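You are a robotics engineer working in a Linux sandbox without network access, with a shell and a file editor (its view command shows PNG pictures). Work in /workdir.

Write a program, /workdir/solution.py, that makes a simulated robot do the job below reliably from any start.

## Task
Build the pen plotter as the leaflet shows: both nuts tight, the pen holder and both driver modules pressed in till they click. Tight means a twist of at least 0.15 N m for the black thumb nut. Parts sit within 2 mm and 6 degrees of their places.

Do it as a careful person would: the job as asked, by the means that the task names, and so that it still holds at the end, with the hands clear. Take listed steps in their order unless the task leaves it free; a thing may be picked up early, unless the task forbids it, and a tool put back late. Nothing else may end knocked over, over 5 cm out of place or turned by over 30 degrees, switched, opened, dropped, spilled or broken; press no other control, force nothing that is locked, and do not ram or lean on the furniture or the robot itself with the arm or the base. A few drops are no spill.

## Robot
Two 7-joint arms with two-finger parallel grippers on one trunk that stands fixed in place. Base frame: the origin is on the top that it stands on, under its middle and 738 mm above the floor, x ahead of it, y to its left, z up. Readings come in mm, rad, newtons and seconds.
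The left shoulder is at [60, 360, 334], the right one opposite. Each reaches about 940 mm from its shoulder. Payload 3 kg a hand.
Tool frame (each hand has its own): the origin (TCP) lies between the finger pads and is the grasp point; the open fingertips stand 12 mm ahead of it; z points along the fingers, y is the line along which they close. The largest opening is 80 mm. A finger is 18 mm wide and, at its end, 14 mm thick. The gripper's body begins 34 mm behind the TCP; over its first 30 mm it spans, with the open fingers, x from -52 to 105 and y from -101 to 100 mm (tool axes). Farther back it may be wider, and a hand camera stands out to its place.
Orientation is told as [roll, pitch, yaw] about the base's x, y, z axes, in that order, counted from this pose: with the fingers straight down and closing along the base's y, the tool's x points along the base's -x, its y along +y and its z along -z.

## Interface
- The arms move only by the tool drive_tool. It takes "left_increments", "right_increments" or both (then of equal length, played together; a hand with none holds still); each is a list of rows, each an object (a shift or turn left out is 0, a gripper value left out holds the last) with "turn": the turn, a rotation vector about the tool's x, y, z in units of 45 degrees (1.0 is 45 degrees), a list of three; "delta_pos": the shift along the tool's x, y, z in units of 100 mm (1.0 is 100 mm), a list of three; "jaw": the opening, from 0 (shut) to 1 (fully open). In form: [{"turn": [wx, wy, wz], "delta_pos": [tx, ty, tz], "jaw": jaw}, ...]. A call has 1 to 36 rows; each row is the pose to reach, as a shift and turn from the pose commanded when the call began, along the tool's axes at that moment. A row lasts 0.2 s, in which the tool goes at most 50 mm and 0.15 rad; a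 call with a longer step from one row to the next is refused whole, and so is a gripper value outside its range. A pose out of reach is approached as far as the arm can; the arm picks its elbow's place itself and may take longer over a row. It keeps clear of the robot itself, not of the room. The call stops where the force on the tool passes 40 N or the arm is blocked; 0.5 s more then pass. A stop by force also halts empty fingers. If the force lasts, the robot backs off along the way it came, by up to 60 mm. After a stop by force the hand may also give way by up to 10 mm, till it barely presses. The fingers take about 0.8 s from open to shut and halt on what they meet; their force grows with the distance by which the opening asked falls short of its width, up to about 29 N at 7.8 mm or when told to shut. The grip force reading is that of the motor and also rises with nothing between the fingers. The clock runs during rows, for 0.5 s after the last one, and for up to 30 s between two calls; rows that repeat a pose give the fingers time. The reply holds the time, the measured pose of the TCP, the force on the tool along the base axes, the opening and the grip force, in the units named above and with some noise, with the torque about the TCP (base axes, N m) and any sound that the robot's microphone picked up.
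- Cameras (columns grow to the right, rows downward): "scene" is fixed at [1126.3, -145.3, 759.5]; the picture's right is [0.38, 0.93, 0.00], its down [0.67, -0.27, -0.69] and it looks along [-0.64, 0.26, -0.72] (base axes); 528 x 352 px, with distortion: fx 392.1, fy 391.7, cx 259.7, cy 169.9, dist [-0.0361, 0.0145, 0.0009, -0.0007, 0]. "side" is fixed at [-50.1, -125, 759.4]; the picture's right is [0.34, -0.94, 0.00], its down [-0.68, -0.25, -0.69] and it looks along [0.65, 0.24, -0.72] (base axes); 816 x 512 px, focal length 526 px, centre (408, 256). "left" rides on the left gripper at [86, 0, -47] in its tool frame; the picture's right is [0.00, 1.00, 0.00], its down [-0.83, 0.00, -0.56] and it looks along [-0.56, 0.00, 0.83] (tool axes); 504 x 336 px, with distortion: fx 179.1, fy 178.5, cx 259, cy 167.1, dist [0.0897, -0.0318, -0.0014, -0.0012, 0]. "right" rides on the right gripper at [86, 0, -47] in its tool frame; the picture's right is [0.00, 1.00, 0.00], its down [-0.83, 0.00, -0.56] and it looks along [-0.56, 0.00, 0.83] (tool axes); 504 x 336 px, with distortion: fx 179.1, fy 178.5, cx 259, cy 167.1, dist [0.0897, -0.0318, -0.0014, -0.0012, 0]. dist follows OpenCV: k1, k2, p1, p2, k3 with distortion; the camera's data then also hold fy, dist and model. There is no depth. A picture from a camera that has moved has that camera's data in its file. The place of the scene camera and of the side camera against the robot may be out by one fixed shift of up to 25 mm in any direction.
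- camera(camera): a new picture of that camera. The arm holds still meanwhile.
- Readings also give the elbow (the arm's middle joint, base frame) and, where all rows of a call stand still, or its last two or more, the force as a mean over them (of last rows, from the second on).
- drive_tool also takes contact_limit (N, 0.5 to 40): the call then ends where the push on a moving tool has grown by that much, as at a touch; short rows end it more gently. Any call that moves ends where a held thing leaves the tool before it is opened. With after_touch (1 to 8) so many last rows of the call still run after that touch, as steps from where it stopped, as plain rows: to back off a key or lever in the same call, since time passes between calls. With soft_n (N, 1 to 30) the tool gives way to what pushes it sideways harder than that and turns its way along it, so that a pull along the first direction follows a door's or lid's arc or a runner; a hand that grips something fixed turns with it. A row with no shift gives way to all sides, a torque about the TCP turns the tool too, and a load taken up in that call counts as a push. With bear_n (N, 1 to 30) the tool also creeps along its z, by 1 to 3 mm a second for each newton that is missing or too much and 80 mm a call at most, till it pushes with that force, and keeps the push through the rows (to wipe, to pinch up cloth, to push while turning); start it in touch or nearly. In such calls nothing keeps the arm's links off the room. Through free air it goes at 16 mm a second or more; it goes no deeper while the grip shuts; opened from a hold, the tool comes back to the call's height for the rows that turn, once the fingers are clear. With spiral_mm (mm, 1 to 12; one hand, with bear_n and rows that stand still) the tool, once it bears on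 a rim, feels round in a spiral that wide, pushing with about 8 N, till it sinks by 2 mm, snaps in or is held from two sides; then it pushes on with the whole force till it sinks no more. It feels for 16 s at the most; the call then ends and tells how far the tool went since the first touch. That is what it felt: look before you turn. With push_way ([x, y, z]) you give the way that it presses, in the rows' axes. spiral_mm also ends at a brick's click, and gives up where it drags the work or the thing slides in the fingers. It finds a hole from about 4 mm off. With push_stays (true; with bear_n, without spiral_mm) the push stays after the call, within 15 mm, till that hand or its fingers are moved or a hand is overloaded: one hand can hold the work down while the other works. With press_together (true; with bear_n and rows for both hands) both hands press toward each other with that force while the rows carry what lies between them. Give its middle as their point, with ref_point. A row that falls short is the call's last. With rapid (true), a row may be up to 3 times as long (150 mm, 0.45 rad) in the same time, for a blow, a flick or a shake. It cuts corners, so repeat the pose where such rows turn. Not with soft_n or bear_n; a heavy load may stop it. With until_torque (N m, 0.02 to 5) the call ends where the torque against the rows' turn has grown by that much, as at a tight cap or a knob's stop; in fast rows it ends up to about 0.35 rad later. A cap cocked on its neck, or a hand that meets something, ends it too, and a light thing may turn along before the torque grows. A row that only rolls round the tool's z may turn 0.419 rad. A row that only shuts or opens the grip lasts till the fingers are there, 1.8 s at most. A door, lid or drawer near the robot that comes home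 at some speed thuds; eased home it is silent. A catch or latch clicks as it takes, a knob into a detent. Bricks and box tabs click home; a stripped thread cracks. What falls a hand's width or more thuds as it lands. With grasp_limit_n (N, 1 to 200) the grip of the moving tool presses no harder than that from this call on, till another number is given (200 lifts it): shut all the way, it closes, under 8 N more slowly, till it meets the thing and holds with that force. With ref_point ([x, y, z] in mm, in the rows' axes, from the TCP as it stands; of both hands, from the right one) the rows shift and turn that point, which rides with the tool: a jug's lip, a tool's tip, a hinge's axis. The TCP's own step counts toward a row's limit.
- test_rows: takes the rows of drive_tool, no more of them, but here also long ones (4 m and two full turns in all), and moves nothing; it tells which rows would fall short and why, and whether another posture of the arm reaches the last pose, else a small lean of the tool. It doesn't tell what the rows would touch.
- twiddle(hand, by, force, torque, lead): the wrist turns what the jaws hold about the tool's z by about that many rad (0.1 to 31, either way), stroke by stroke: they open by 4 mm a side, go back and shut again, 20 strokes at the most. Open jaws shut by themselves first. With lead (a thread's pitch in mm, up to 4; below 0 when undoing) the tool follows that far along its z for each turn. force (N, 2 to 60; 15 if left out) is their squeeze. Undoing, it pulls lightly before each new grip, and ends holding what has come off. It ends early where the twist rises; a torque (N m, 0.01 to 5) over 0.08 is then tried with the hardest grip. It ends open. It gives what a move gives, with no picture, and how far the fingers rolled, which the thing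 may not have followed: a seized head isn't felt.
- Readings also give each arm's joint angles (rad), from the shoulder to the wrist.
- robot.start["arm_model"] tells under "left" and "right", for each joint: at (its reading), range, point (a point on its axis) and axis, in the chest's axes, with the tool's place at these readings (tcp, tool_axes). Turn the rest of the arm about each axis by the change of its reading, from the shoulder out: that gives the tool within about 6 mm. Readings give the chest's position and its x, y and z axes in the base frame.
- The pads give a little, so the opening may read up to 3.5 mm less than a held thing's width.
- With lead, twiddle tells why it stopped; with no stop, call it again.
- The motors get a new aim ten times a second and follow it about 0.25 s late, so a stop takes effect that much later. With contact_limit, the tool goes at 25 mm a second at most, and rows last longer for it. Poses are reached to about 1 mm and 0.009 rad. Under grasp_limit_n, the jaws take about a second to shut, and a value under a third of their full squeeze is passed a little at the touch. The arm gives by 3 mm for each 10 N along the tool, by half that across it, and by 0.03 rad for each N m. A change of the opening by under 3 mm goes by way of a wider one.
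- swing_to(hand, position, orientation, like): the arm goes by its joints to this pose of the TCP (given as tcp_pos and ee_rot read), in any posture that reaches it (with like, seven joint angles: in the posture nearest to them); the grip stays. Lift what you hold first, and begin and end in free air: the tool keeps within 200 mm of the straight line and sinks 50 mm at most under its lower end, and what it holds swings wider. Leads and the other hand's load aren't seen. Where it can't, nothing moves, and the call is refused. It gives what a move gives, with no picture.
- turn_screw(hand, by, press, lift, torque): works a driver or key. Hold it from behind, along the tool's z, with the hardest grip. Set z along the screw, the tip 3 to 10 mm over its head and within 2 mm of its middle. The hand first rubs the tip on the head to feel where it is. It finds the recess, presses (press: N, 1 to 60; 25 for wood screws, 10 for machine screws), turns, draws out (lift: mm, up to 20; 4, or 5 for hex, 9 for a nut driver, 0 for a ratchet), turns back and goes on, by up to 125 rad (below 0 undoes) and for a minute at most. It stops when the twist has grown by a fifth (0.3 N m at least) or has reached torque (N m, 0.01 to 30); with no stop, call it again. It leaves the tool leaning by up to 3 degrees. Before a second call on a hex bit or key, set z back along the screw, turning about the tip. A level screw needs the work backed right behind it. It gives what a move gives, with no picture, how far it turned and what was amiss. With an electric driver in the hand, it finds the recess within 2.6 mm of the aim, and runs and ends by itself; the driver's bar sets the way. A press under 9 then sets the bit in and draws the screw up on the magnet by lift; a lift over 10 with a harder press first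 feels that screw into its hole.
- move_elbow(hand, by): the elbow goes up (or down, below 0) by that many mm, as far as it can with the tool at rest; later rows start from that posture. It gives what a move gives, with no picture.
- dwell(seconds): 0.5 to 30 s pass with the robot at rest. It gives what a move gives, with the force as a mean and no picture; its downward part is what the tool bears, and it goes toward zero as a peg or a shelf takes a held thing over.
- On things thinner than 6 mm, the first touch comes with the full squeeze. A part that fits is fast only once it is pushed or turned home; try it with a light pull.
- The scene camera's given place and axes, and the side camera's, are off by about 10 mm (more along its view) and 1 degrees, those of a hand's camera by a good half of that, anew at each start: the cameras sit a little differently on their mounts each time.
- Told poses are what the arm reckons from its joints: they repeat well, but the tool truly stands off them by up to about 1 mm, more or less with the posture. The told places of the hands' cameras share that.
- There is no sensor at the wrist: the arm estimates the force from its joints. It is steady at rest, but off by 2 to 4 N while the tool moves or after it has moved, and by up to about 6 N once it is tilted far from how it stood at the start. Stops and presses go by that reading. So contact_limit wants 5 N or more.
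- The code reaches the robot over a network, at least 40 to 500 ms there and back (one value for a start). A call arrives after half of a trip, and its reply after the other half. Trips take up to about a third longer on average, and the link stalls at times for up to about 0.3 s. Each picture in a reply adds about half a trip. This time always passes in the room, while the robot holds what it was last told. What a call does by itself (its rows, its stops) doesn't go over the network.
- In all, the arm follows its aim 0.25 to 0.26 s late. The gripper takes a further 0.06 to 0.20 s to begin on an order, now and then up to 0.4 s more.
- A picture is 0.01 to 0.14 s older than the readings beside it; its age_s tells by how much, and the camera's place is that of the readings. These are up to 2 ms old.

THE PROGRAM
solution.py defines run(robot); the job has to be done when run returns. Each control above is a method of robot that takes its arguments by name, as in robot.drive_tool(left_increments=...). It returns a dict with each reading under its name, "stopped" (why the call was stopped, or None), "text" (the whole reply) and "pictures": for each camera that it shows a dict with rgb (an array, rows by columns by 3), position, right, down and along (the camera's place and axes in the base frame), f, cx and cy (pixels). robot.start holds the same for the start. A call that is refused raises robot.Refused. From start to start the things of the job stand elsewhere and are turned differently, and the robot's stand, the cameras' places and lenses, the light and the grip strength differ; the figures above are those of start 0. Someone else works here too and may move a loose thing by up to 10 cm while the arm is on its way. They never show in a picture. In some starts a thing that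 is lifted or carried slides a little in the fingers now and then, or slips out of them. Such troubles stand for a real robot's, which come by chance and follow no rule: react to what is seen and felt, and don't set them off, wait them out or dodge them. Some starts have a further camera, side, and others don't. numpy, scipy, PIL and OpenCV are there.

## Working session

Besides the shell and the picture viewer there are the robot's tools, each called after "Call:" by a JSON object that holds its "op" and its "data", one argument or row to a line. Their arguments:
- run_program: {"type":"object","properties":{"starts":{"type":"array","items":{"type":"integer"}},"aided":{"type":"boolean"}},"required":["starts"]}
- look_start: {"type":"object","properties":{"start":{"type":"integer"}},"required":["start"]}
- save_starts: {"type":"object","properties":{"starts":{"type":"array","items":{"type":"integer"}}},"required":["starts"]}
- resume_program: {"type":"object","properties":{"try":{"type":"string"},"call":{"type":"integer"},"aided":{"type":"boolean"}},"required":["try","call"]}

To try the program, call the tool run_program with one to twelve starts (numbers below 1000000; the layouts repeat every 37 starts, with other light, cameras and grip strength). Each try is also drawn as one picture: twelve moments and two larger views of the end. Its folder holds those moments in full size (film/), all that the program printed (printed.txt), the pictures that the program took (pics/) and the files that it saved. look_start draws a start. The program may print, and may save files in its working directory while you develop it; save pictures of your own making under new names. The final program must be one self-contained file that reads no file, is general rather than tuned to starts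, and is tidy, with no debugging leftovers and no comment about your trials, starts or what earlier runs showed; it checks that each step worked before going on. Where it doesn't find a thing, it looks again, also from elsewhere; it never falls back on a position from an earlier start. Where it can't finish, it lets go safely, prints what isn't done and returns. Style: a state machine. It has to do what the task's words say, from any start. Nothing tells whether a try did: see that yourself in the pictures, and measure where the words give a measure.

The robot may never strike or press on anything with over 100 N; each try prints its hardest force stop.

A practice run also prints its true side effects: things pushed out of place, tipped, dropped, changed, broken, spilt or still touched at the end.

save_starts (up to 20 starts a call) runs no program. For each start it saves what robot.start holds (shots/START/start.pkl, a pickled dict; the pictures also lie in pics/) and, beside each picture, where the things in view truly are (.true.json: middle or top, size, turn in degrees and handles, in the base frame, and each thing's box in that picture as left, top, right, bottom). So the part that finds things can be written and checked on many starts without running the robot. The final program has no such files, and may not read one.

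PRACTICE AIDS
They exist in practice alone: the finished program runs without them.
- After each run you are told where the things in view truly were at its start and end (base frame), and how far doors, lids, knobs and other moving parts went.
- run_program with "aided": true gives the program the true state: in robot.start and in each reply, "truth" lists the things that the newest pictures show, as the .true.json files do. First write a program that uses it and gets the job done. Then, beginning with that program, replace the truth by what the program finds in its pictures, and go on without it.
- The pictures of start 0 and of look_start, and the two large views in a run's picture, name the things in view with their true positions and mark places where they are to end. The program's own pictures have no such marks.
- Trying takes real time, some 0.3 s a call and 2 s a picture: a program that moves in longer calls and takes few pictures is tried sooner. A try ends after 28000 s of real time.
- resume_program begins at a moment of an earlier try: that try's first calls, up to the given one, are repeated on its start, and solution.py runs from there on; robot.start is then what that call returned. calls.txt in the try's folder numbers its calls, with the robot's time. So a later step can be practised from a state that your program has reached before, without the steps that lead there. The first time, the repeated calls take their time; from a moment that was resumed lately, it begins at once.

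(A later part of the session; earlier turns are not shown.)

```bash
cd /workdir; cat src/f_find.py src/f_hunt.py
```

```text
# ----------------------------------------------------------------------------
# Finding: the pictures' colours are laid on level planes and compared with each shape from above
# ----------------------------------------------------------------------------

BENCH = (100, 980, -150, 520)
TALLEST = 110
MAT_MIDDLE = (200, 850, -50, 280)
OFF_MAT = 60


def tones_of(rgb):
    logs = np.log(cv2.GaussianBlur(rgb, (0, 0), 0.6) + 12)
    red, green, blue = np.moveaxis(logs, -1, 0)
    return np.dstack([red - blue, green - (red + blue) / 2, logs.mean(2)])


def grid_of(area, height, cell):
    xs, ys = np.meshgrid(np.arange(area[0], area[1], cell), np.arange(area[2], area[3], cell))
    return np.dstack([xs, ys, np.full(xs.shape, float(height))])


def mat_hue(views):
    """Warmth and greenness of the mat: the commonest ones in the middle of the bench."""
    hues = []
    for view in views:
        uv, inside = view.project(grid_of(MAT_MIDDLE, MAT_TOP, 5))
        hues.append(view.sample(tones_of(view.rgb), uv)[inside, :2])
    hues = np.vstack(hues)
    counts = cKDTree(hues).query_ball_point(hues[::50], 0.012, return_length=True)
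    return np.median(hues[norm(hues - hues[::50][counts.argmax()], axis=1) < 0.025], 0)


def resemblance(tones, colour, leeway=0):
    """1 where the tones are those of a colour, -1 where they aren't."""
    low, high = np.array(TONES[colour]).T
    inside = (np.minimum(tones - low, high - tones) + leeway) / TONE_SOFTNESS + 1
    return (2 * np.clip(inside, 0, 1).min(-1) - 1).astype(np.float32)


def likeness(view, colour):
    if colour not in view.likeness:
        view.likeness[colour] = resemblance(view.tones, colour)
    return view.likeness[colour]


def take_tones(view, hue):
    """Counts the view's tones from the mat's, and marks the pixels that the robot's own hand covers."""
    tones = tones_of(view.rgb)
    on_mat = norm(tones[..., :2] - hue, axis=2) < 0.02
    brightness = np.percentile(tones[on_mat, 2], 60) if on_mat.mean() > 0.02 else np.log(165)
    view.tones, view.likeness = (tones - (*hue, brightness)).astype(np.float32), {}
    rays = view.rays(2)
    free = np.ones(len(rays), bool)
    for shape, links in view.blockers:
        N = inv(chained(links)[0]) @ view.camera
        free &= np.isinf(shape.depths(N[:3, 3], rays @ N[:3, :3].T, 2).min(0))
    view.free = cv2.resize(free.reshape((view.height + 1) // 2, -1).astype(np.float32), (view.width, view.height))


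class Layers:
    """How much each cell of a level plane looks like a colour, as a mean over some views."""

    def __init__(self, views, area, cell):
        self.views, self.area, self.cell = views, area, cell
        self.looks, self.maps = {}, {}

    def map(self, colour, height):
        if height not in self.looks:
            points, self.looks[height] = grid_of(self.area, height, self.cell), []
            for view in self.views:
                uv, inside = view.project(points)
                nearness = (300 / np.maximum(norm(points - view.camera[:3, 3], axis=2), 150)) ** 3
                self.looks[height].append((uv.astype(np.float32), inside * view.sample(view.free, uv) * nearness))
        if (colour, height) not in self.maps:
            looks = list(zip(self.views, self.looks[height]))
            total = sum(weight * view.sample(likeness(view, colour), uv) for view, (uv, weight) in looks)
            self.maps[colour, height] = (total / (sum(weight for _, (_, weight) in looks) + 0.01)).astype(np.float32)
        return self.maps[colour, height]


def template(shape, rest):
    """A shape that lies in the pose `rest`, from above: groups of (colour, height, weight, points), rim included."""
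    outline = apply(rest, shape.cloud(10))
    reach = np.abs(outline[:, :2]).max() + 14
    step = max(1.0, reach / 60)
    points = grid_of((-reach, reach, -reach, reach), 0, step)
    eye, N = np.array([0, 0, 1e5]), inv(rest)
    colours, depth = shape.paint(apply(N, eye), (points.reshape(-1, 3) - eye) @ N[:3, :3].T)
    colours = colours.reshape(points.shape[:2])
    heights = np.where(colours < 0, 0, 1e5 * (1 - depth.reshape(colours.shape)))
    distance, nearest = ndimage.distance_transform_edt(colours < 0, step, return_indices=True)
    rim = (distance > 5) & (distance < 9 + step)
    layer = max(4.0, reach / 25)
    heights = np.round(np.where(rim, heights[tuple(nearest)] - 5, heights) / layer) * layer
    groups = []
    for cells, palette, share in ((colours >= 0, colours, 0.6), (rim, colours[tuple(nearest)], -0.4)):
        cells = cells & (heights < TALLEST)
        found = [(COLOURS[int(c)], h, points[cells & (palette == c) & (heights == h), :2])
                 for c, h in np.unique(np.c_[palette[cells], heights[cells]], axis=0)]
        weights = np.array([len(group[2]) for group in found]) ** 0.6
        weights *= weights > 0.1 * weights.max()
        groups += [(c, h, share * w / weights.sum(), xy) for (c, h, xy), w in zip(found, weights) if w]
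    for (start, axis, length, *_), colour in zip(shape.bars, shape.bar_colours):
        if length > 0.5 * np.ptp(outline, axis=0).max() and abs(rest[2, axis]) > 0.9:
            cores = apply(rest, start + np.outer((0.3, 0.6, 0.9), length * np.eye(3)[axis]))
            groups += [(colour, round(core[2]), 0.1, core[None, :2]) for core in cores]
    total = sum(abs(group[2]) for group in groups)
    return [(colour, height, weight / total, xy) for colour, height, weight, xy in groups]


def candidates(layers, shape, rest, yaws, count):
    """The poses, of `rest` turned and shifted over the layers' area, that match the colours best."""
    groups = template(shape, rest)
    half = int(max(norm(xy, axis=1).max() for *_, xy in groups) / layers.cell) + 2
    peaks = []
    for yaw in yaws:
        score, turn = 0, pose(yaw=yaw)[:2, :2]
        for colour, height, weight, xy in groups:
            kernel = np.zeros((2 * half + 1,) * 2, np.float32)
            cells = np.round(xy @ turn.T / layers.cell).astype(int) + half
            np.add.at(kernel, (cells[:, 1], cells[:, 0]), weight / len(xy))
            score = score + cv2.filter2D(layers.map(colour, height), -1, kernel, borderType=cv2.BORDER_CONSTANT)
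        rows, columns = np.nonzero((score == cv2.dilate(score, np.ones((9, 9)))) & (score > 0))
        peaks += [(score[r, c], layers.area[0] + c * layers.cell, layers.area[2] + r * layers.cell, yaw)
                  for r, c in zip(rows, columns)]
    best = []
    for score, x, y, yaw in sorted(peaks, reverse=True):
        if all(np.hypot(x - u, y - v) > 14 or abs(wrap(yaw - turn)) > 50 for _, u, v, turn in best):
            best.append((score, x, y, yaw))
            if len(best) == count:
                break
    return [(score, pose(x, y, 0, yaw) @ rest) for score, x, y, yaw in best]


# ----------------------------------------------------------------------------
# Hunting: a part that has fallen may lie any way up, so many poses are bred against the pictures' colours
# ----------------------------------------------------------------------------

SILHOUETTE_POINTS = 70
BROOD = 24
GENERATIONS = ((400, 7.0), (250, 5.0), (160, 4.0), (110, 3.0), (80, 2.2), (50, 1.6), (30, 1.2), (20, 0.8), (14, 0.5))


def sphere(count):
    """Directions spread evenly over all sides."""
    height = 1 - (2 * np.arange(count) + 1) / count
    angle = np.pi * (3 - np.sqrt(5)) * np.arange(count)
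    return np.c_[np.sqrt(1 - height ** 2)[:, None] * np.c_[np.cos(angle), np.sin(angle)], height]


SIDES = sphere(160)


@cache
def silhouettes(kind):
    """For each side that a part may be seen from: points (from its middle) that fill its outline, colours, area."""
    random, points, colours, areas = np.random.default_rng(0), [], [], []
    for side in SIDES:
        axes = np.linalg.svd((kind.cloud - kind.middle) @ (np.eye(3) - np.outer(side, side)), False)[2][:2]
        flat = (kind.cloud - kind.middle) @ axes.T
        eye = kind.middle + 2000 * side
        rays = random.uniform(flat.min(0), flat.max(0), (12 * SILHOUETTE_POINTS, 2)) @ axes - 2000 * side
        colour, depth = kind.shape.paint(eye, rays)
        hit = np.resize(np.flatnonzero(colour >= 0), SILHOUETTE_POINTS)
        points.append(eye + rays[hit] * depth[hit, None] - kind.middle)
        colours.append(colour[hit])
        areas.append(np.ptp(flat, axis=0).prod() * (colour >= 0).mean())
    return np.array(points, np.float32), np.array(colours), np.array(areas) / np.mean(areas)


class Clues:
    """For one view, where some colours show and the things that are known don't account for them."""

    def __init__(self, view, palette, known, mat):
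        self.view, self.eye, self.to_camera = view, view.camera[:3, 3], inv(view.camera)
        rays = view.rays(2) @ view.camera[:3, :3].T
        depth = np.where(rays[:, 2] < -0.05, -(self.eye[2] + 2) / rays[:, 2], 1e4)
        off_mat = outside(mat, self.eye[:2] + rays[:, :2] * depth[:, None])
        expected, ignored = np.full(len(rays), COLOURS.index('mat')), off_mat > OFF_MAT
        for thing in known:
            N, way = inv(thing.T), thing.middle - self.eye
            near = np.flatnonzero(norm(np.cross(rays, way), axis=1) < 0.9 * thing.kind.size * norm(rays, axis=1))
            colour, distance = thing.kind.shape.paint(apply(N, self.eye), rays[near] @ N[:3, :3].T)
            front = distance < depth[near]
            expected[near[front]], depth[near[front]] = colour[front], distance[front]
            ignored[near[front]] = thing.kind is LEAFLET
        self.depth = depth.reshape((view.height + 1) // 2, -1)
        brightness = np.clip(60 * view.tones[..., 2] + 180, 0, 255).astype(np.uint8)
        plain = cv2.absdiff(brightness, cv2.medianBlur(brightness, 75)) < 8
        explained = self.grown(ignored) | self.grown(off_mat > -15) & (resemblance(view.tones, 'table') > -1)
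        for index in np.unique(expected):
            name = COLOURS[index]
            alike = resemblance(view.tones, name, 0 if name == 'mat' else SHADE) > -0.5
            explained |= self.grown(expected == index) & alike & (plain if name == 'steel' else True)
        maps = [resemblance(view.tones, COLOURS[index], (0, 0, 0.1)) for index in palette]
        self.maps = np.dstack([np.where(m > 0, m * ~explained, 0.6 * m) * view.free for m in maps])

    def grown(self, cells):
        cells = cv2.dilate(cells.reshape(self.depth.shape).astype(np.uint8), np.ones((3, 3)))
        return cv2.resize(cells, (self.view.width, self.view.height), interpolation=cv2.INTER_NEAREST) > 0

    def read(self, points, layers, blur):
        """The clues at points in the camera's frame; those out of sight or behind something give none."""
        maps = cv2.GaussianBlur(self.maps, (0, 0), blur).reshape(self.maps.shape)
        uv, inside = self.view.pixels(points)
        u, v = (np.where(inside, uv[..., k] + 0.5, 0).astype(int) for k in (0, 1))
        values = maps.max(2)[v, u] if layers is None else maps[v, u, layers]
        return values * (inside & (points[..., 2] < self.depth[v // 2, u // 2] + 6))


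class Hunt:
    """Scores and breeds poses of one part. Many poses at once are kept as rotations and places of its middle."""

    def __init__(self, views, kind, known, mat, area):
        self.kind, self.mat, self.area = kind, mat, area
        self.points, colours, self.areas = silhouettes(kind)
        palette = np.unique(colours)
        self.layers = np.searchsorted(palette, colours)
        self.clues = [Clues(view, palette, known, mat) for view in views]
        self.supports = [thing for thing in known if len(thing.kind.shape.boxes)]
        self.corners = farthest_apart(kind.hull.points[kind.hull.vertices], 20) - kind.middle

    def gaps(self, turns, middles):
        """How far each pose floats above the bench and the things on it; below 0 where it sinks into them."""
        corners = self.corners @ turns.transpose(0, 2, 1) + middles[:, None]
        gaps = corners[..., 2].min(1) - MAT_TOP * (outside(self.mat, middles[:, :2]) < 0)
        for thing in self.supports:
            near = np.flatnonzero(norm(middles - thing.middle, axis=1) < 0.7 * (thing.kind.size + self.kind.size))
            distances = thing.kind.shape.distances(apply(inv(thing.T), corners[near].reshape(-1, 3)))
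            gaps[near] = np.minimum(gaps[near], distances.reshape(-1, len(self.corners)).min(1))
        return gaps

    def scores(self, turns, middles, blur):
        total = 0
        for clues in self.clues:
            side = (np.einsum('nij,ni->nj', turns, clues.eye - middles) @ SIDES.T).argmax(1)
            seen = self.points[side] @ (clues.to_camera[:3, :3] @ turns).transpose(0, 2, 1)
            seen += apply(clues.to_camera, middles)[:, None]
            pixel = norm(clues.eye - np.median(middles, 0)) / clues.view.focal[0]
            total += self.areas[side] * clues.read(seen, self.layers[side], max(0.5, blur / pixel)).mean(1)
        return total / len(self.clues) - 0.05 * np.maximum(0, np.abs(self.gaps(turns, middles)) - 1 - 2 * blur)

    def score(self, T):
        return self.scores(T[None, :3, :3], apply(T, [self.kind.middle]), 0.3)[0]

    def settled(self, T):
        """The pose into which the part would sink from T on a level support."""
        down = self.kind.settle(-T[2:3, :3])[0]
        turn = Rotation.align_vectors([-Z], [T[:3, :3] @ down])[0].as_matrix() @ T[:3, :3]
        middle = apply(T, self.kind.middle)
        for _ in range(3):
            middle[2] -= self.gaps(turn[None], middle[None])[0]
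        return frame(turn, middle) @ pose(*-self.kind.middle)

    def distinct(self, turns, middles, order, count, spacing):
        """The first `count` poses of `order` that differ from each other."""
        marks = np.outer((-1, 1), Z) * self.kind.size / 2 if self.kind.symmetry == ROUND else self.corners[:4]
        places = marks @ turns[order].transpose(0, 2, 1) + middles[order, None]
        kept = []
        for k, place in enumerate(places):
            if len(kept) < count and (not kept or norm(places[kept] - place, axis=2).max(1).min() > spacing):
                kept.append(k)
        return order[kept]

    def breed(self):
        """Poses within the area that suit the clues, the best first."""
        random, area, count = np.random.default_rng(0), self.area, GENERATIONS[0][0] * BROOD
        cell = max(3.0, (area[1] - area[0]) / 170)
        cells = np.vstack([grid_of(area, z, cell).reshape(-1, 3) for z in np.arange(4, TALLEST + 20, cell)])
        support = np.mean([clues.read(apply(clues.to_camera, cells), None, 1.5) for clues in self.clues], 0)
        support = np.maximum(support - cells[:, 2] / 1000, 1e-3) ** 5
        turns = Rotation.random(count, random).as_matrix()
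        anchors = self.points.reshape(-1, 3)[random.integers(self.points.size // 3, size=count)]
        middles = cells[random.choice(len(cells), count, p=support / support.sum())]
        middles -= 0.7 * np.einsum('nij,nj->ni', turns, anchors)
        scores = self.scores(turns, middles, 3)
        squares = (self.points ** 2).mean((0, 1))
        strides = np.r_[np.maximum(0.7, np.sqrt(squares) / 17), 0.9 / np.sqrt(squares.sum() - squares)]
        for count, reach in GENERATIONS:
            best = self.distinct(turns, middles, np.argsort(-scores)[:2 * count], count, 4 + self.kind.size / 12)
            twists = random.normal(size=(len(best), BROOD, 6)) * random.uniform(0.1, 1, (len(best), BROOD, 1))
            twists *= (np.arange(BROOD) > 0)[:, None] * reach * strides
            middles = (middles[best, None] + twists[..., :3] @ turns[best].transpose(0, 2, 1)).reshape(-1, 3)
            turns = np.repeat(turns[best], BROOD, 0) @ Rotation.from_rotvec(twists[..., 3:].reshape(-1, 3)).as_matrix()
            scores = self.scores(turns, middles, 0.4 * reach)
            best = np.arange(len(best)) * BROOD + scores.reshape(-1, BROOD).argmax(1)
            scores, turns, middles = scores[best], turns[best], middles[best]
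        return [frame(turns[k], middles[k]) @ pose(*-self.kind.middle) for k in np.argsort(-scores)]
```

```bash
cd /workdir; cat src/g_bench.py src/h_plan.py
```

```text
# ----------------------------------------------------------------------------
# The bench: what lies where, kept up to date from the hands' pictures
# ----------------------------------------------------------------------------

LARGE = 100
SURE = 0.6
SHADE = (0.01, 0.01, 0.6)
LANDMARKS = (BED, GANTRY, CONTROLLER, SLED, BASE)
SUPPLY = LANDMARKS + (HOLDER, MODULE, MODULE, RACK, PEN, NUT, NUT, SPACER, SPACER, MOTOR, MOTOR, LEAFLET)


class Thing:
    """A thing on the bench: its last known pose, whether it has left that, and the step that has mounted it."""

    def __init__(self, kind):
        self.kind, self.T, self.lost, self.step = kind, None, True, None

    @property
    def middle(self):
        return apply(self.T, self.kind.middle)


def level_unknown(kind, T, shift, turn, height=0.0):
    """A chain of poses for a thing that may be shifted and turned on a level surface, and its unknown."""
    round_one = kind.symmetry == ROUND and abs(T[2, 2]) > 0.9
    unknown = Unknown(pose(*T[:3, 3]), spread((shift, shift, height), (0, 0, 0 if round_one else turn)))
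    return [unknown, frame(T[:3, :3])], unknown


def colour_share(sight):
    """How much of the shape the view shows, and how much of that has the right colour."""
    view, M = sight.view, sight.to_camera()
    eye = inv(M)[:3, 3]
    rays = sight.shape.probes - eye
    colours, depth = sight.shape.paint(eye, rays)
    points, colours = eye + rays[colours >= 0] * depth[colours >= 0, None], colours[colours >= 0]
    uv, shown = view.pixels(apply(M, points))
    shown &= ~sight.hidden(eye, points)
    tones = view.sample(view.tones, uv[None])[0]
    right = sum((colours == c) & (resemblance(tones, COLOURS[c], SHADE) > 0) for c in np.unique(colours))
    return shown.mean(), (right * shown).sum() / max(shown.sum(), 1)


def merit(sights):
    """How well a fitted shape suits the pictures, from 0 to 1, and how much of it the best picture shows."""
    shown, right = np.array([colour_share(sight) for sight in sights] + [(1e-6, 0)]).T
    return agreement(sights) * min(1, 0.3 + (shown @ right) / shown.sum()), shown.max()


class Bench:
    def __init__(self, robot):
        self.robot = robot
        self.things = [Thing(kind) for kind in SUPPLY]
        self.base = self.of_kind(BASE)[0]
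        self.hue = self.mat = None

    def of_kind(self, kind):
        return [thing for thing in self.things if thing.kind is kind]

    def known(self, *but):
        return [thing for thing in self.things if not thing.lost and thing not in but]

    def plotter(self):
        return [self.base] + [thing for thing in self.things if thing.step]

    def mounted(self, name):
        return self.base if name == 'base' else next((t for t in self.things if t.step and t.step.name == name), None)

    def seat(self, step):
        return self.mounted(step.parent).T @ step.seat if step.parent else step.seat

    def cloud(self, *but):
        things = [thing for thing in self.things if thing.T is not None and thing not in but]
        return np.vstack([np.zeros((0, 3))] + [apply(thing.T, thing.kind.cloud) for thing in things])

    def view(self, arm):
        return self.as_view(self.robot.camera(camera=arm.side)['pictures'][arm.side], arm)

    def as_view(self, picture, arm):
        view = View(picture)
        tool = view.told @ inv(CAMERA)
        view.slack = Unknown(np.eye(4), spread((0.3, 0.3, 0.6), 0.06))
        view.hand = [pose(*tool[:3, 3]), view.slack, frame(tool[:3, :3])]
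        view.links = view.hand + [CAMERA, arm.mount]
        view.blockers = [(hand_shape(arm.gap), view.hand)]
        if self.hue is not None:
            take_tones(view, self.hue)
        return view

    def sights(self, views, thing, links):
        """The thing, placed by `links`, in those views that show some of it."""
        points = apply(chained(links)[0], thing.kind.shape.probes)
        sights = []
        for view in views:
            if view.project(points)[1].mean() > 0.1:
                eye = view.camera[:3, 3]
                way = (points.mean(0) - eye) / norm(points.mean(0) - eye)
                others = [(other.kind.shape, [other.T]) for other in self.known(thing) if other.kind is not LEAFLET and
                          norm(np.cross(other.middle - eye, way)) < 0.7 * (other.kind.size + thing.kind.size)]
                sights.append(Sight(view, thing.kind.shape, links, others))
        return sights

    def try_at(self, views, thing, T, reaches, shift=6, turn=4, height=0.0):
        """Fits the thing near a pose. Gives the merit, how much of it is seen, and the fitted pose."""
        links, unknown = level_unknown(thing.kind, T, shift, turn, height)
        sights = self.sights(views, thing, links)
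        fit(sights, [unknown], reaches)
        return (*merit(sights), chained(links)[0])

    def check(self, view, part):
        """Measures the part and its loose neighbours anew, and marks those as lost that the view shows to be gone."""
        near = [thing for thing in self.known(*self.plotter()[1:]) if thing.kind is not LEAFLET
                and norm((thing.middle - part.middle)[:2]) < 200 + thing.kind.size / 2]
        self.adjust([view], near, (4, 2.5, 1.5), 2)
        for thing in near:
            quality, shown, T = self.try_at([view], thing, thing.T, (3, 1.5), 3, 3)
            log('  check', thing.kind.name, '%.2f %.2f' % (quality, shown), T[:3, 3], '%.1f' % yaw_of(T)) if thing is part or quality < 0.6 and shown > 0.5 else 0
            if quality < (SURE - 0.1 if thing is part else 0.3) and (thing is part or shown > 0.6):
                thing.lost = True
            elif thing is part:
                thing.T = T

    def find(self, views, things, area=BENCH):
        """Searches the views for these things, and sets the pose of each one that it is sure of."""
        layers = {cell: Layers(views, area, cell) for cell in (2.0, 4.0)}
        proposals = {}
        for thing in things:
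            kind = thing.kind
            if kind not in proposals:
                limit = 40 if kind is LEAFLET else kind.symmetry / 2
                yaws = np.arange(-limit, limit + 1e-3, 15 if kind.size < 30 else 6)
                proposals[kind] = candidates(layers[4.0 if kind.size > LARGE else 2.0], kind.shape, kind.rest, yaws, 30)
            best = 0
            for score, T in [(score, T) for score, T in proposals[kind] if not self.taken(thing, T)][:8]:
                if score > max(0.15, best):
                    quality, shown, T = self.try_at(views, thing, T, (8, 5, 3, 2, 1.5))
                    log('     cand', kind.name, '%.2f %.2f %.2f' % (score, quality, shown), T[:3, 3], '%.0f' % yaw_of(T))
                    enough = shown > min(0.25, 40 / kind.size)
                    if quality > SURE and enough and score * quality > best and not self.taken(thing, T):
                        best, found = score * quality, T
            if best:
                self.put(thing, found)

    def hunt(self, views, thing, area):
        """The likeliest pose of a part that may lie any way up, its merit, and how well it suits the clues."""
        kind, tried = thing.kind, []
        hunt = Hunt(views, kind, self.known(thing), self.mat, area)
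        starts = [(T, 0) for T in hunt.breed()]
        starts += [(hunt.settled(T @ flip), 1) for T, _ in starts[:2] for flip in kind.flips]
        starts += [(hunt.settled(T), 1) for T, resting in starts if not resting]
        for T, resting in starts:
            middle = pose(*apply(T, kind.middle))
            if hunt.score(T) < 0.4 * hunt.score(starts[0][0]):
                continue
            unknown = Unknown(middle, spread((4, 4, 0.3), (0.5, 0.5, 10)) if resting else spread(3, 8))
            links = [unknown, inv(middle) @ T]
            sights = self.sights(views, thing, links)
            fit(sights, [unknown], (6, 4, 2.5, 1.5))
            T = chained(links)[0]
            edges = sum(2 * sight.agreeing() - len(sight.points) for sight in sights)
            tried.append((hunt.score(T), edges, resting, merit(sights)[0], T))
        most = max([edges for _, edges, *_ in tried] + [40])
        tried.sort(key=lambda t: t[0] + t[1] / most + 0.1 * t[2], reverse=True)
        for t in tried[:6]: log('     hunt', kind.name, '%.2f %d %d %.2f' % t[:4], apply(t[4], kind.middle), t[4][2, :3])
        score, _, _, quality, T = tried[0] if tried else (0, 0, 0, 0, starts[0][0])
        return T, quality, score

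    def put(self, thing, T):
        """Sets a thing's pose; what is mounted on the base goes along with it."""
        for rider in self.plotter()[1:] if thing is self.base else ():
            rider.T = T @ inv(thing.T) @ rider.T
        thing.T, thing.lost = T, False

    def taken(self, thing, T):
        """Whether another thing already fills the room that this one would take."""
        if thing.kind in (RACK, BASE, LEAFLET):
            return False
        middle = apply(T, thing.kind.middle)
        for other in self.known(thing):
            N = inv(other.T)
            depth = other.kind.shape.depths(apply(N, middle + 200 * Z), -N[None, :3, 2]).min()
            if other.kind is not LEAFLET and depth < 200 - 40 * (other.kind is RACK and thing.kind is PEN) + 1:
                return True
        return False

    def adjust(self, views, things, reaches, shift, *more):
        """Fits the things' poses, and further unknowns, to all views at once."""
        chains = [level_unknown(thing.kind, thing.T, shift, shift / 2) for thing in things]
        sights = [s for thing, (links, _) in zip(things, chains) for s in self.sights(views, thing, links)]
        quality = fit(sights, [*more] + [u for _, u in chains] + [view.slack for view in views], reaches)
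        if more:
            for thing, (links, _) in zip(things, chains):
                self.put(thing, chained(links)[0])
        return quality

    def take_stock(self, views, arm):
        """Finds the mat, the camera's true place on the hand, and then all things."""
        self.hue = mat_hue(views)
        for view in views:
            take_tones(view, self.hue)
        layers = Layers(views, BENCH, 4.0)
        for thing in self.things[:len(LANDMARKS)]:
            yaws = np.arange(-thing.kind.symmetry / 2, thing.kind.symmetry / 2, 6)
            for _, T in candidates(layers, thing.kind.shape, thing.kind.rest, yaws, 1):
                self.put(thing, T)
        self.adjust(views, self.known(), (12, 9, 7, 5, 3, 2, 1.5), 8, arm.mount)
        for thing in self.things:
            thing.T, thing.lost = None, True
        self.find(views, self.things)
        labels, _ = ndimage.label(ndimage.binary_opening(layers.map('mat', MAT_TOP) > 0.5, iterations=2))
        sizes = np.bincount(labels.ravel())
        cells = grid_of(BENCH, MAT_TOP, 4.0)[(labels > 0) & (sizes[labels] > 0.1 * sizes[1:].max(initial=0)), :2]
        self.mat = ConvexHull(cells) if len(cells) > 100 else None
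        return self.adjust(views, self.known(), (3, 2, 1.5), 2, arm.mount)

    def measure_plotter(self, view):
        """Fits the base and all that is mounted on it to a view, and gives the share of edges that agree."""
        whole = Unknown(pose(*self.base.T[:3, 3]), spread((3, 3, 0), (0, 0, 1)))
        things, chains, unknowns, sights = self.plotter(), [], [whole, view.slack], []
        for thing in things:
            own = Unknown(np.eye(4), spread((0.3, 0.3, 0), (0, 0, 0 if thing.kind.symmetry == ROUND else 0.25)))
            chains.append([whole, inv(whole.T) @ (self.seat(thing.step) if thing.step else thing.T), own])
            unknowns += [own] * (thing is not self.base)
            sights += self.sights([view], thing, chains[-1])
        quality = fit(sights, unknowns, (5, 3, 2, 1.5))
        log('  plotter %.2f' % quality, to_twist(inv(whole.prior) @ whole.T)[[0, 1, 5]] * [1, 1, 57], 'slack', view.slack.T[:3, 3])
        keep_picture(view, sights)
        if quality > SURE:
            for thing, links in zip(things, chains):
                thing.T = shifted(chained(links)[0], -view.slack.T[:3, 3] * (1, 1, 0))
        return quality

    def free_spots(self, thing, yaw):
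        """Poses for a thing on bare mat, those with the most room first."""
        cloud = self.cloud(thing)
        low, tall = cKDTree(cloud[:, :2]), cKDTree(cloud[cloud[:, 2] > 40, :2])
        outline = apply(pose(yaw=yaw), thing.kind.shape.probes - thing.kind.middle)[::5, :2]
        spots = []
        for x, y, _ in grid_of((280, 760, -120, 330), 0, 20).reshape(-1, 3):
            room = low.query(outline + (x, y))[0].min()
            if room > 12 and min(cv2.pointPolygonTest(self.mat, tuple(p), True) for p in outline + (x, y)) > 12:
                clear = min(tall.query((x, y))[0], 130) / 4 + min(room, 130 if thing.kind is SPACER else 45)
                spots.append((clear - 0.02 * norm(thing.middle[:2] - (x, y)), x, y))
        best = []
        for _, x, y in sorted(spots, reverse=True):
            if all(np.hypot(x - u, y - v) > 50 for u, v in best):
                best.append((x, y))
        return [pose(x, y, MAT_TOP, yaw) @ pose(*-thing.kind.middle[:2]) for x, y in best[:8]]


# ----------------------------------------------------------------------------
# Planning: grips and ways that keep the arm clear of everything on the bench
# ----------------------------------------------------------------------------

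PLAY = 10
PITCHES = (0, 7, -7, 13, -13, 19, -19, 26, -26, 34, 42)
ARM_RADIUS = 60
CARRY_HEIGHT = 112
AWKWARD = 35
HUB = (480, 70)


@dataclass
class Plan:
    """How a part is moved: the tool's pose in the part's frame, and the part's pose at both ends."""
    arm: Arm
    pinch: Pinch
    grip: np.ndarray
    source_turn: float
    target_turn: float
    cost: float
    key: tuple


def grips_of(kind):
    """All grips on a kind of part as (cost, pinch, the tool's pose in the part's frame), the handiest first."""
    grips = []
    for pinch, pitch in itertools.product(kind.pinches, PITCHES):
        headings = (0,) if kind.symmetry == ROUND else (90, -90) if pinch.across == 'x' else (0, 180)
        for (rank, shift), floor, heading in itertools.product(enumerate(pinch.shifts), pinch.floors, headings):
            angle = np.radians(pitch)
            height = floor + 12 * np.cos(angle) + 9.5 * abs(np.sin(angle))
            x, y = pinch.centre + shift * (Y if pinch.across == 'x' else X)[:2]
            tool = hand_pose(x, y, pinch.height, heading, pitch)
            tool = tool @ pose(z=(pinch.height - height) / np.cos(angle))
            cost = pinch.cost + 1.5 * rank + 2.5 * (floor - pinch.floors[0]) + abs(pitch) * (0.4 if pitch > 0 else 0.6)
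            grips.append((cost, pinch, tool))
    return sorted(grips, key=lambda grip: grip[0])


def hand_clearance(tool, hand, cloud):
    """How far the hand stands off the bench top and the points of the cloud."""
    points = apply(inv(tool), cloud[norm(cloud - apply(tool, (20, 0, -70)), axis=1) < 175])
    low, high = hand.boxes[:, 0], hand.boxes[:, 1]
    lowest = tool[2, 3] + np.minimum(low * tool[2, :3], high * tool[2, :3]).sum(1).min()
    return min(lowest - MAT_TOP, hand.distances(points).min() if len(points) else np.inf)


def arm_clearance(arm, joints, cloud):
    """How far the wrist and the forearm stand off the points of the cloud."""
    tool, points, _ = arm.kinematics(joints)
    corners = [apply(tool, (0, 0, -175)), apply(tool, (0, 0, -240)), points[5], points[3]]
    cloud = cloud[cloud[:, 2] > min(corner[2] for corner in corners) - ARM_RADIUS - 30]
    least = np.inf
    for a, b in zip(corners, corners[1:]):
        share = np.clip((cloud - a) @ (b - a) / ((b - a) @ (b - a)), 0, 1)
        least = min(least, norm(cloud - a - np.outer(share, b - a), axis=1).min(initial=np.inf))
    return least - ARM_RADIUS


def stance_cost(arm, tool, width, cloud, rise):
    """What speaks against coming straight down to this pose with the fingers open round `width`."""
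    if norm(apply(tool, WRIST) - arm.shoulder) > 810:
        return np.inf
    hand = hand_shape(min(FULL_OPEN, width + PLAY))
    hand.boxes[0, 1, 1], hand.boxes[2, 0, 1] = -width / 2, width / 2
    if hand_clearance(tool, hand, cloud) < 0.7:
        return np.inf
    room = min(hand_clearance(raised(tool, lift), hand, cloud) for lift in (6, 22, 38, 54, 70, 86))
    joints = arm.posture(tool) if room > 2.5 else None
    if joints is None or arm.posture(raised(tool, rise), joints) is None or arm_clearance(arm, joints, cloud) < 12:
        return np.inf
    to_limits = np.minimum(joints - arm.limits[:, 0], arm.limits[:, 1] - joints).min()
    return 2.5 * max(0, 7 - room) + 20 * max(0, 0.3 - to_limits) + 0.02 * abs(heading_of(tool) + 20)


def best_stance(arm, kind, T, pinch, grip, cloud):
    """The least cost of holding a part in the pose T by a grip, and the turn of a round part that gives it."""
    turns = np.arange(0, 360, 15) - yaw_of(T) if kind.symmetry == ROUND else (0,)
    rise = max(40, CARRY_HEIGHT - T[2, 3])
    return min((stance_cost(arm, T @ pose(yaw=turn) @ grip, pinch.width, cloud, rise), turn) for turn in turns)


class Mover:
    """Plans the moves of one part; what is worked out for the place where it lies is kept."""

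    def __init__(self, bench, part, arms, setbacks, *absent):
        self.part, self.arms, self.setbacks = part, arms, setbacks
        self.cloud = bench.cloud(part, *absent)
        self.pickups = {}

    def plan(self, target, upright=False, source=None):
        """The best plan to the target from where the part lies, or from `source`; None if there is none."""
        kind, best = self.part.kind, None
        for (rank, arm), (index, (cost, pinch, grip)) in itertools.product(
                enumerate(self.arms), enumerate(grips_of(kind))):
            key = arm.side, index
            cost += 25 * rank + sum(n * (10 + 20 * (key == other)) for (part, other), n in self.setbacks.items()
                                    if part is self.part and other[0] == arm.side)
            if (upright and lean_of(grip @ DOWN) > 1) or (best and cost >= best.cost):
                continue
            if source is None and key not in self.pickups:
                self.pickups[key] = best_stance(arm, kind, self.part.T, pinch, grip, self.cloud)
            pickup = self.pickups[key] if source is None else best_stance(arm, kind, source, pinch, grip, self.cloud)
            if cost + pickup[0] < (best.cost if best else np.inf):
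                delivery = best_stance(arm, kind, target, pinch, grip, self.cloud)
                cost += pickup[0] + delivery[0]
                if cost < (best.cost if best else np.inf):
                    best = Plan(arm, pinch, grip, pickup[1], delivery[1], cost, key)
        return best


def next_move(bench, left, right, step, setbacks):
    """The part to move for a step, where to, and how: to its seat, else to a free spot, else a neighbour aside."""
    seat, upright = bench.seat(step), step.fastening == 'screw'
    pen = bench.of_kind(PEN)[0]
    parts = [part for part in bench.of_kind(step.kind) if not part.step]
    if step.kind is MODULE:
        parts.sort(key=lambda part: norm(part.middle - pen.middle))
    direct = [(part, step, Mover(bench, part, [left], setbacks).plan(seat, upright)) for part in parts]
    direct = [move for move in direct if move[2]]
    if step.kind is not MODULE:
        direct.sort(key=lambda move: move[2].cost)
    if direct and direct[0][2].cost < AWKWARD:
        return direct[0]
    for part in parts if step.kind.rest is ON_MAT else ():
        mover, later = Mover(bench, part, [left, right], setbacks), Mover(bench, part, [left], {})
        for spot in bench.free_spots(part, yaw_of(step.kind.rest) + yaw_of(bench.base.T)):
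            plan = mover.plan(spot) if norm((spot - part.T)[:3, 3]) > 15 else None
            if plan and later.plan(seat, upright, spot):
                return part, Step('stopover', part.kind, None, spot, 0), plan
    for part in parts:
        loose = [thing for thing in bench.known(part, *bench.plotter()) if thing.kind.pinches and
                 thing.kind.rest is ON_MAT and norm(thing.middle - part.middle) < 120 + thing.kind.size / 2]
        loose.sort(key=lambda thing: norm(thing.middle - part.middle))
        for absent in [[thing] for thing in loose] + list(itertools.combinations(loose, 2)):
            plan = Mover(bench, part, [left], setbacks, *absent).plan(seat, upright)
            for thing in absent if plan and plan.cost < AWKWARD else ():
                mover = Mover(bench, thing, [left, right], setbacks)
                for spot in bench.free_spots(thing, yaw_of(thing.T)):
                    aside = mover.plan(spot) if norm(spot[:3, 3] - part.middle) > 130 else None
                    if aside:
                        return thing, Step('aside', thing.kind, None, spot, 0), aside
    return direct[0] if direct else None


def lookouts(arm, bench, point, distance, count=3):
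    """Tool poses from which the hand's camera sees a point from well different sides, in the order of their turn."""
    cloud, hand, options = bench.cloud(), hand_shape(FULL_OPEN), []
    for heading, pitch, more in itertools.product(range(0, 360, 30), (0, 15, 30, -15), (0, 30, 60)):
        tool = hand_pose(*point, heading, pitch) @ pose(z=-distance - more)
        eye = (tool @ CAMERA)[:3, 3]
        hidden = any(thing.kind.shape.hides(apply(inv(thing.T), eye), apply(inv(thing.T), [point]), 0)[0]
                     for thing in bench.known())
        options.append((0.1 * more + 0.1 * abs(pitch) + 10 * hidden, (eye - point) / norm(eye - point), tool))
    chosen = []
    while options and len(chosen) < count:
        options.sort(key=lambda option: option[0] - 20 * min([norm(option[1] - way) for way, _ in chosen] + [0.8]))
        _, way, tool = options.pop(0)
        if hand_clearance(tool, hand, cloud) > 20 and reachable(arm, [tool], cloud):
            chosen.append((way, tool))
    tools = sorted((tool for _, tool in chosen), key=arm.heading)
    return tools[::-1] if tools and arm.heading(arm.aim) > np.mean([arm.heading(T) for T in tools]) else tools


def way(arm, goal, cloud, floor):
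    """Corners of a way from the hand's pose up, across and down to the goal, with the TCP above `floor`."""
    hand = hand_shape(FULL_OPEN)
    hub = (HUB[0], HUB[1] * np.sign(arm.shoulder[1]))
    for height in np.arange(floor, 430, 30):
        first, last = (raised(T, max(0, height - T[2, 3])) for T in (arm.aim, goal))
        middle = max(height, min(first[2, 3], last[2, 3]))
        for turns in ([], [outward(arm, first, last)], [frame(T[:3, :3], (*hub, middle)) for T in (first, last)]):
            corners = [first, *turns, last]
            poses = [T for a, b in zip(corners, corners[1:]) for T in arm.line(a, b, 30)]
            if all(hand_clearance(T, hand, cloud) > 8 for T in poses[:-1]) and reachable(arm, poses, cloud):
                return corners + [goal]
    raise Trouble(f'the {arm.side} hand finds no clear way')


def outward(arm, start, goal):
    """A pose between two others, at a comfortable distance from the shoulder."""
    poses = arm.line(start, goal, 30)
    middle = poses[len(poses) // 2]
    offset = (middle[:3, 3] - arm.shoulder) * (1, 1, 0)
    return shifted(middle, offset * (480 / norm(offset) - 1))


def reachable(arm, poses, cloud):
    joints = None
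    for T in poses[::-3][::-1]:
        joints = arm.posture(T, joints)
        if joints is None or arm_clearance(arm, joints, cloud) < 10:
            return False
    return True
```

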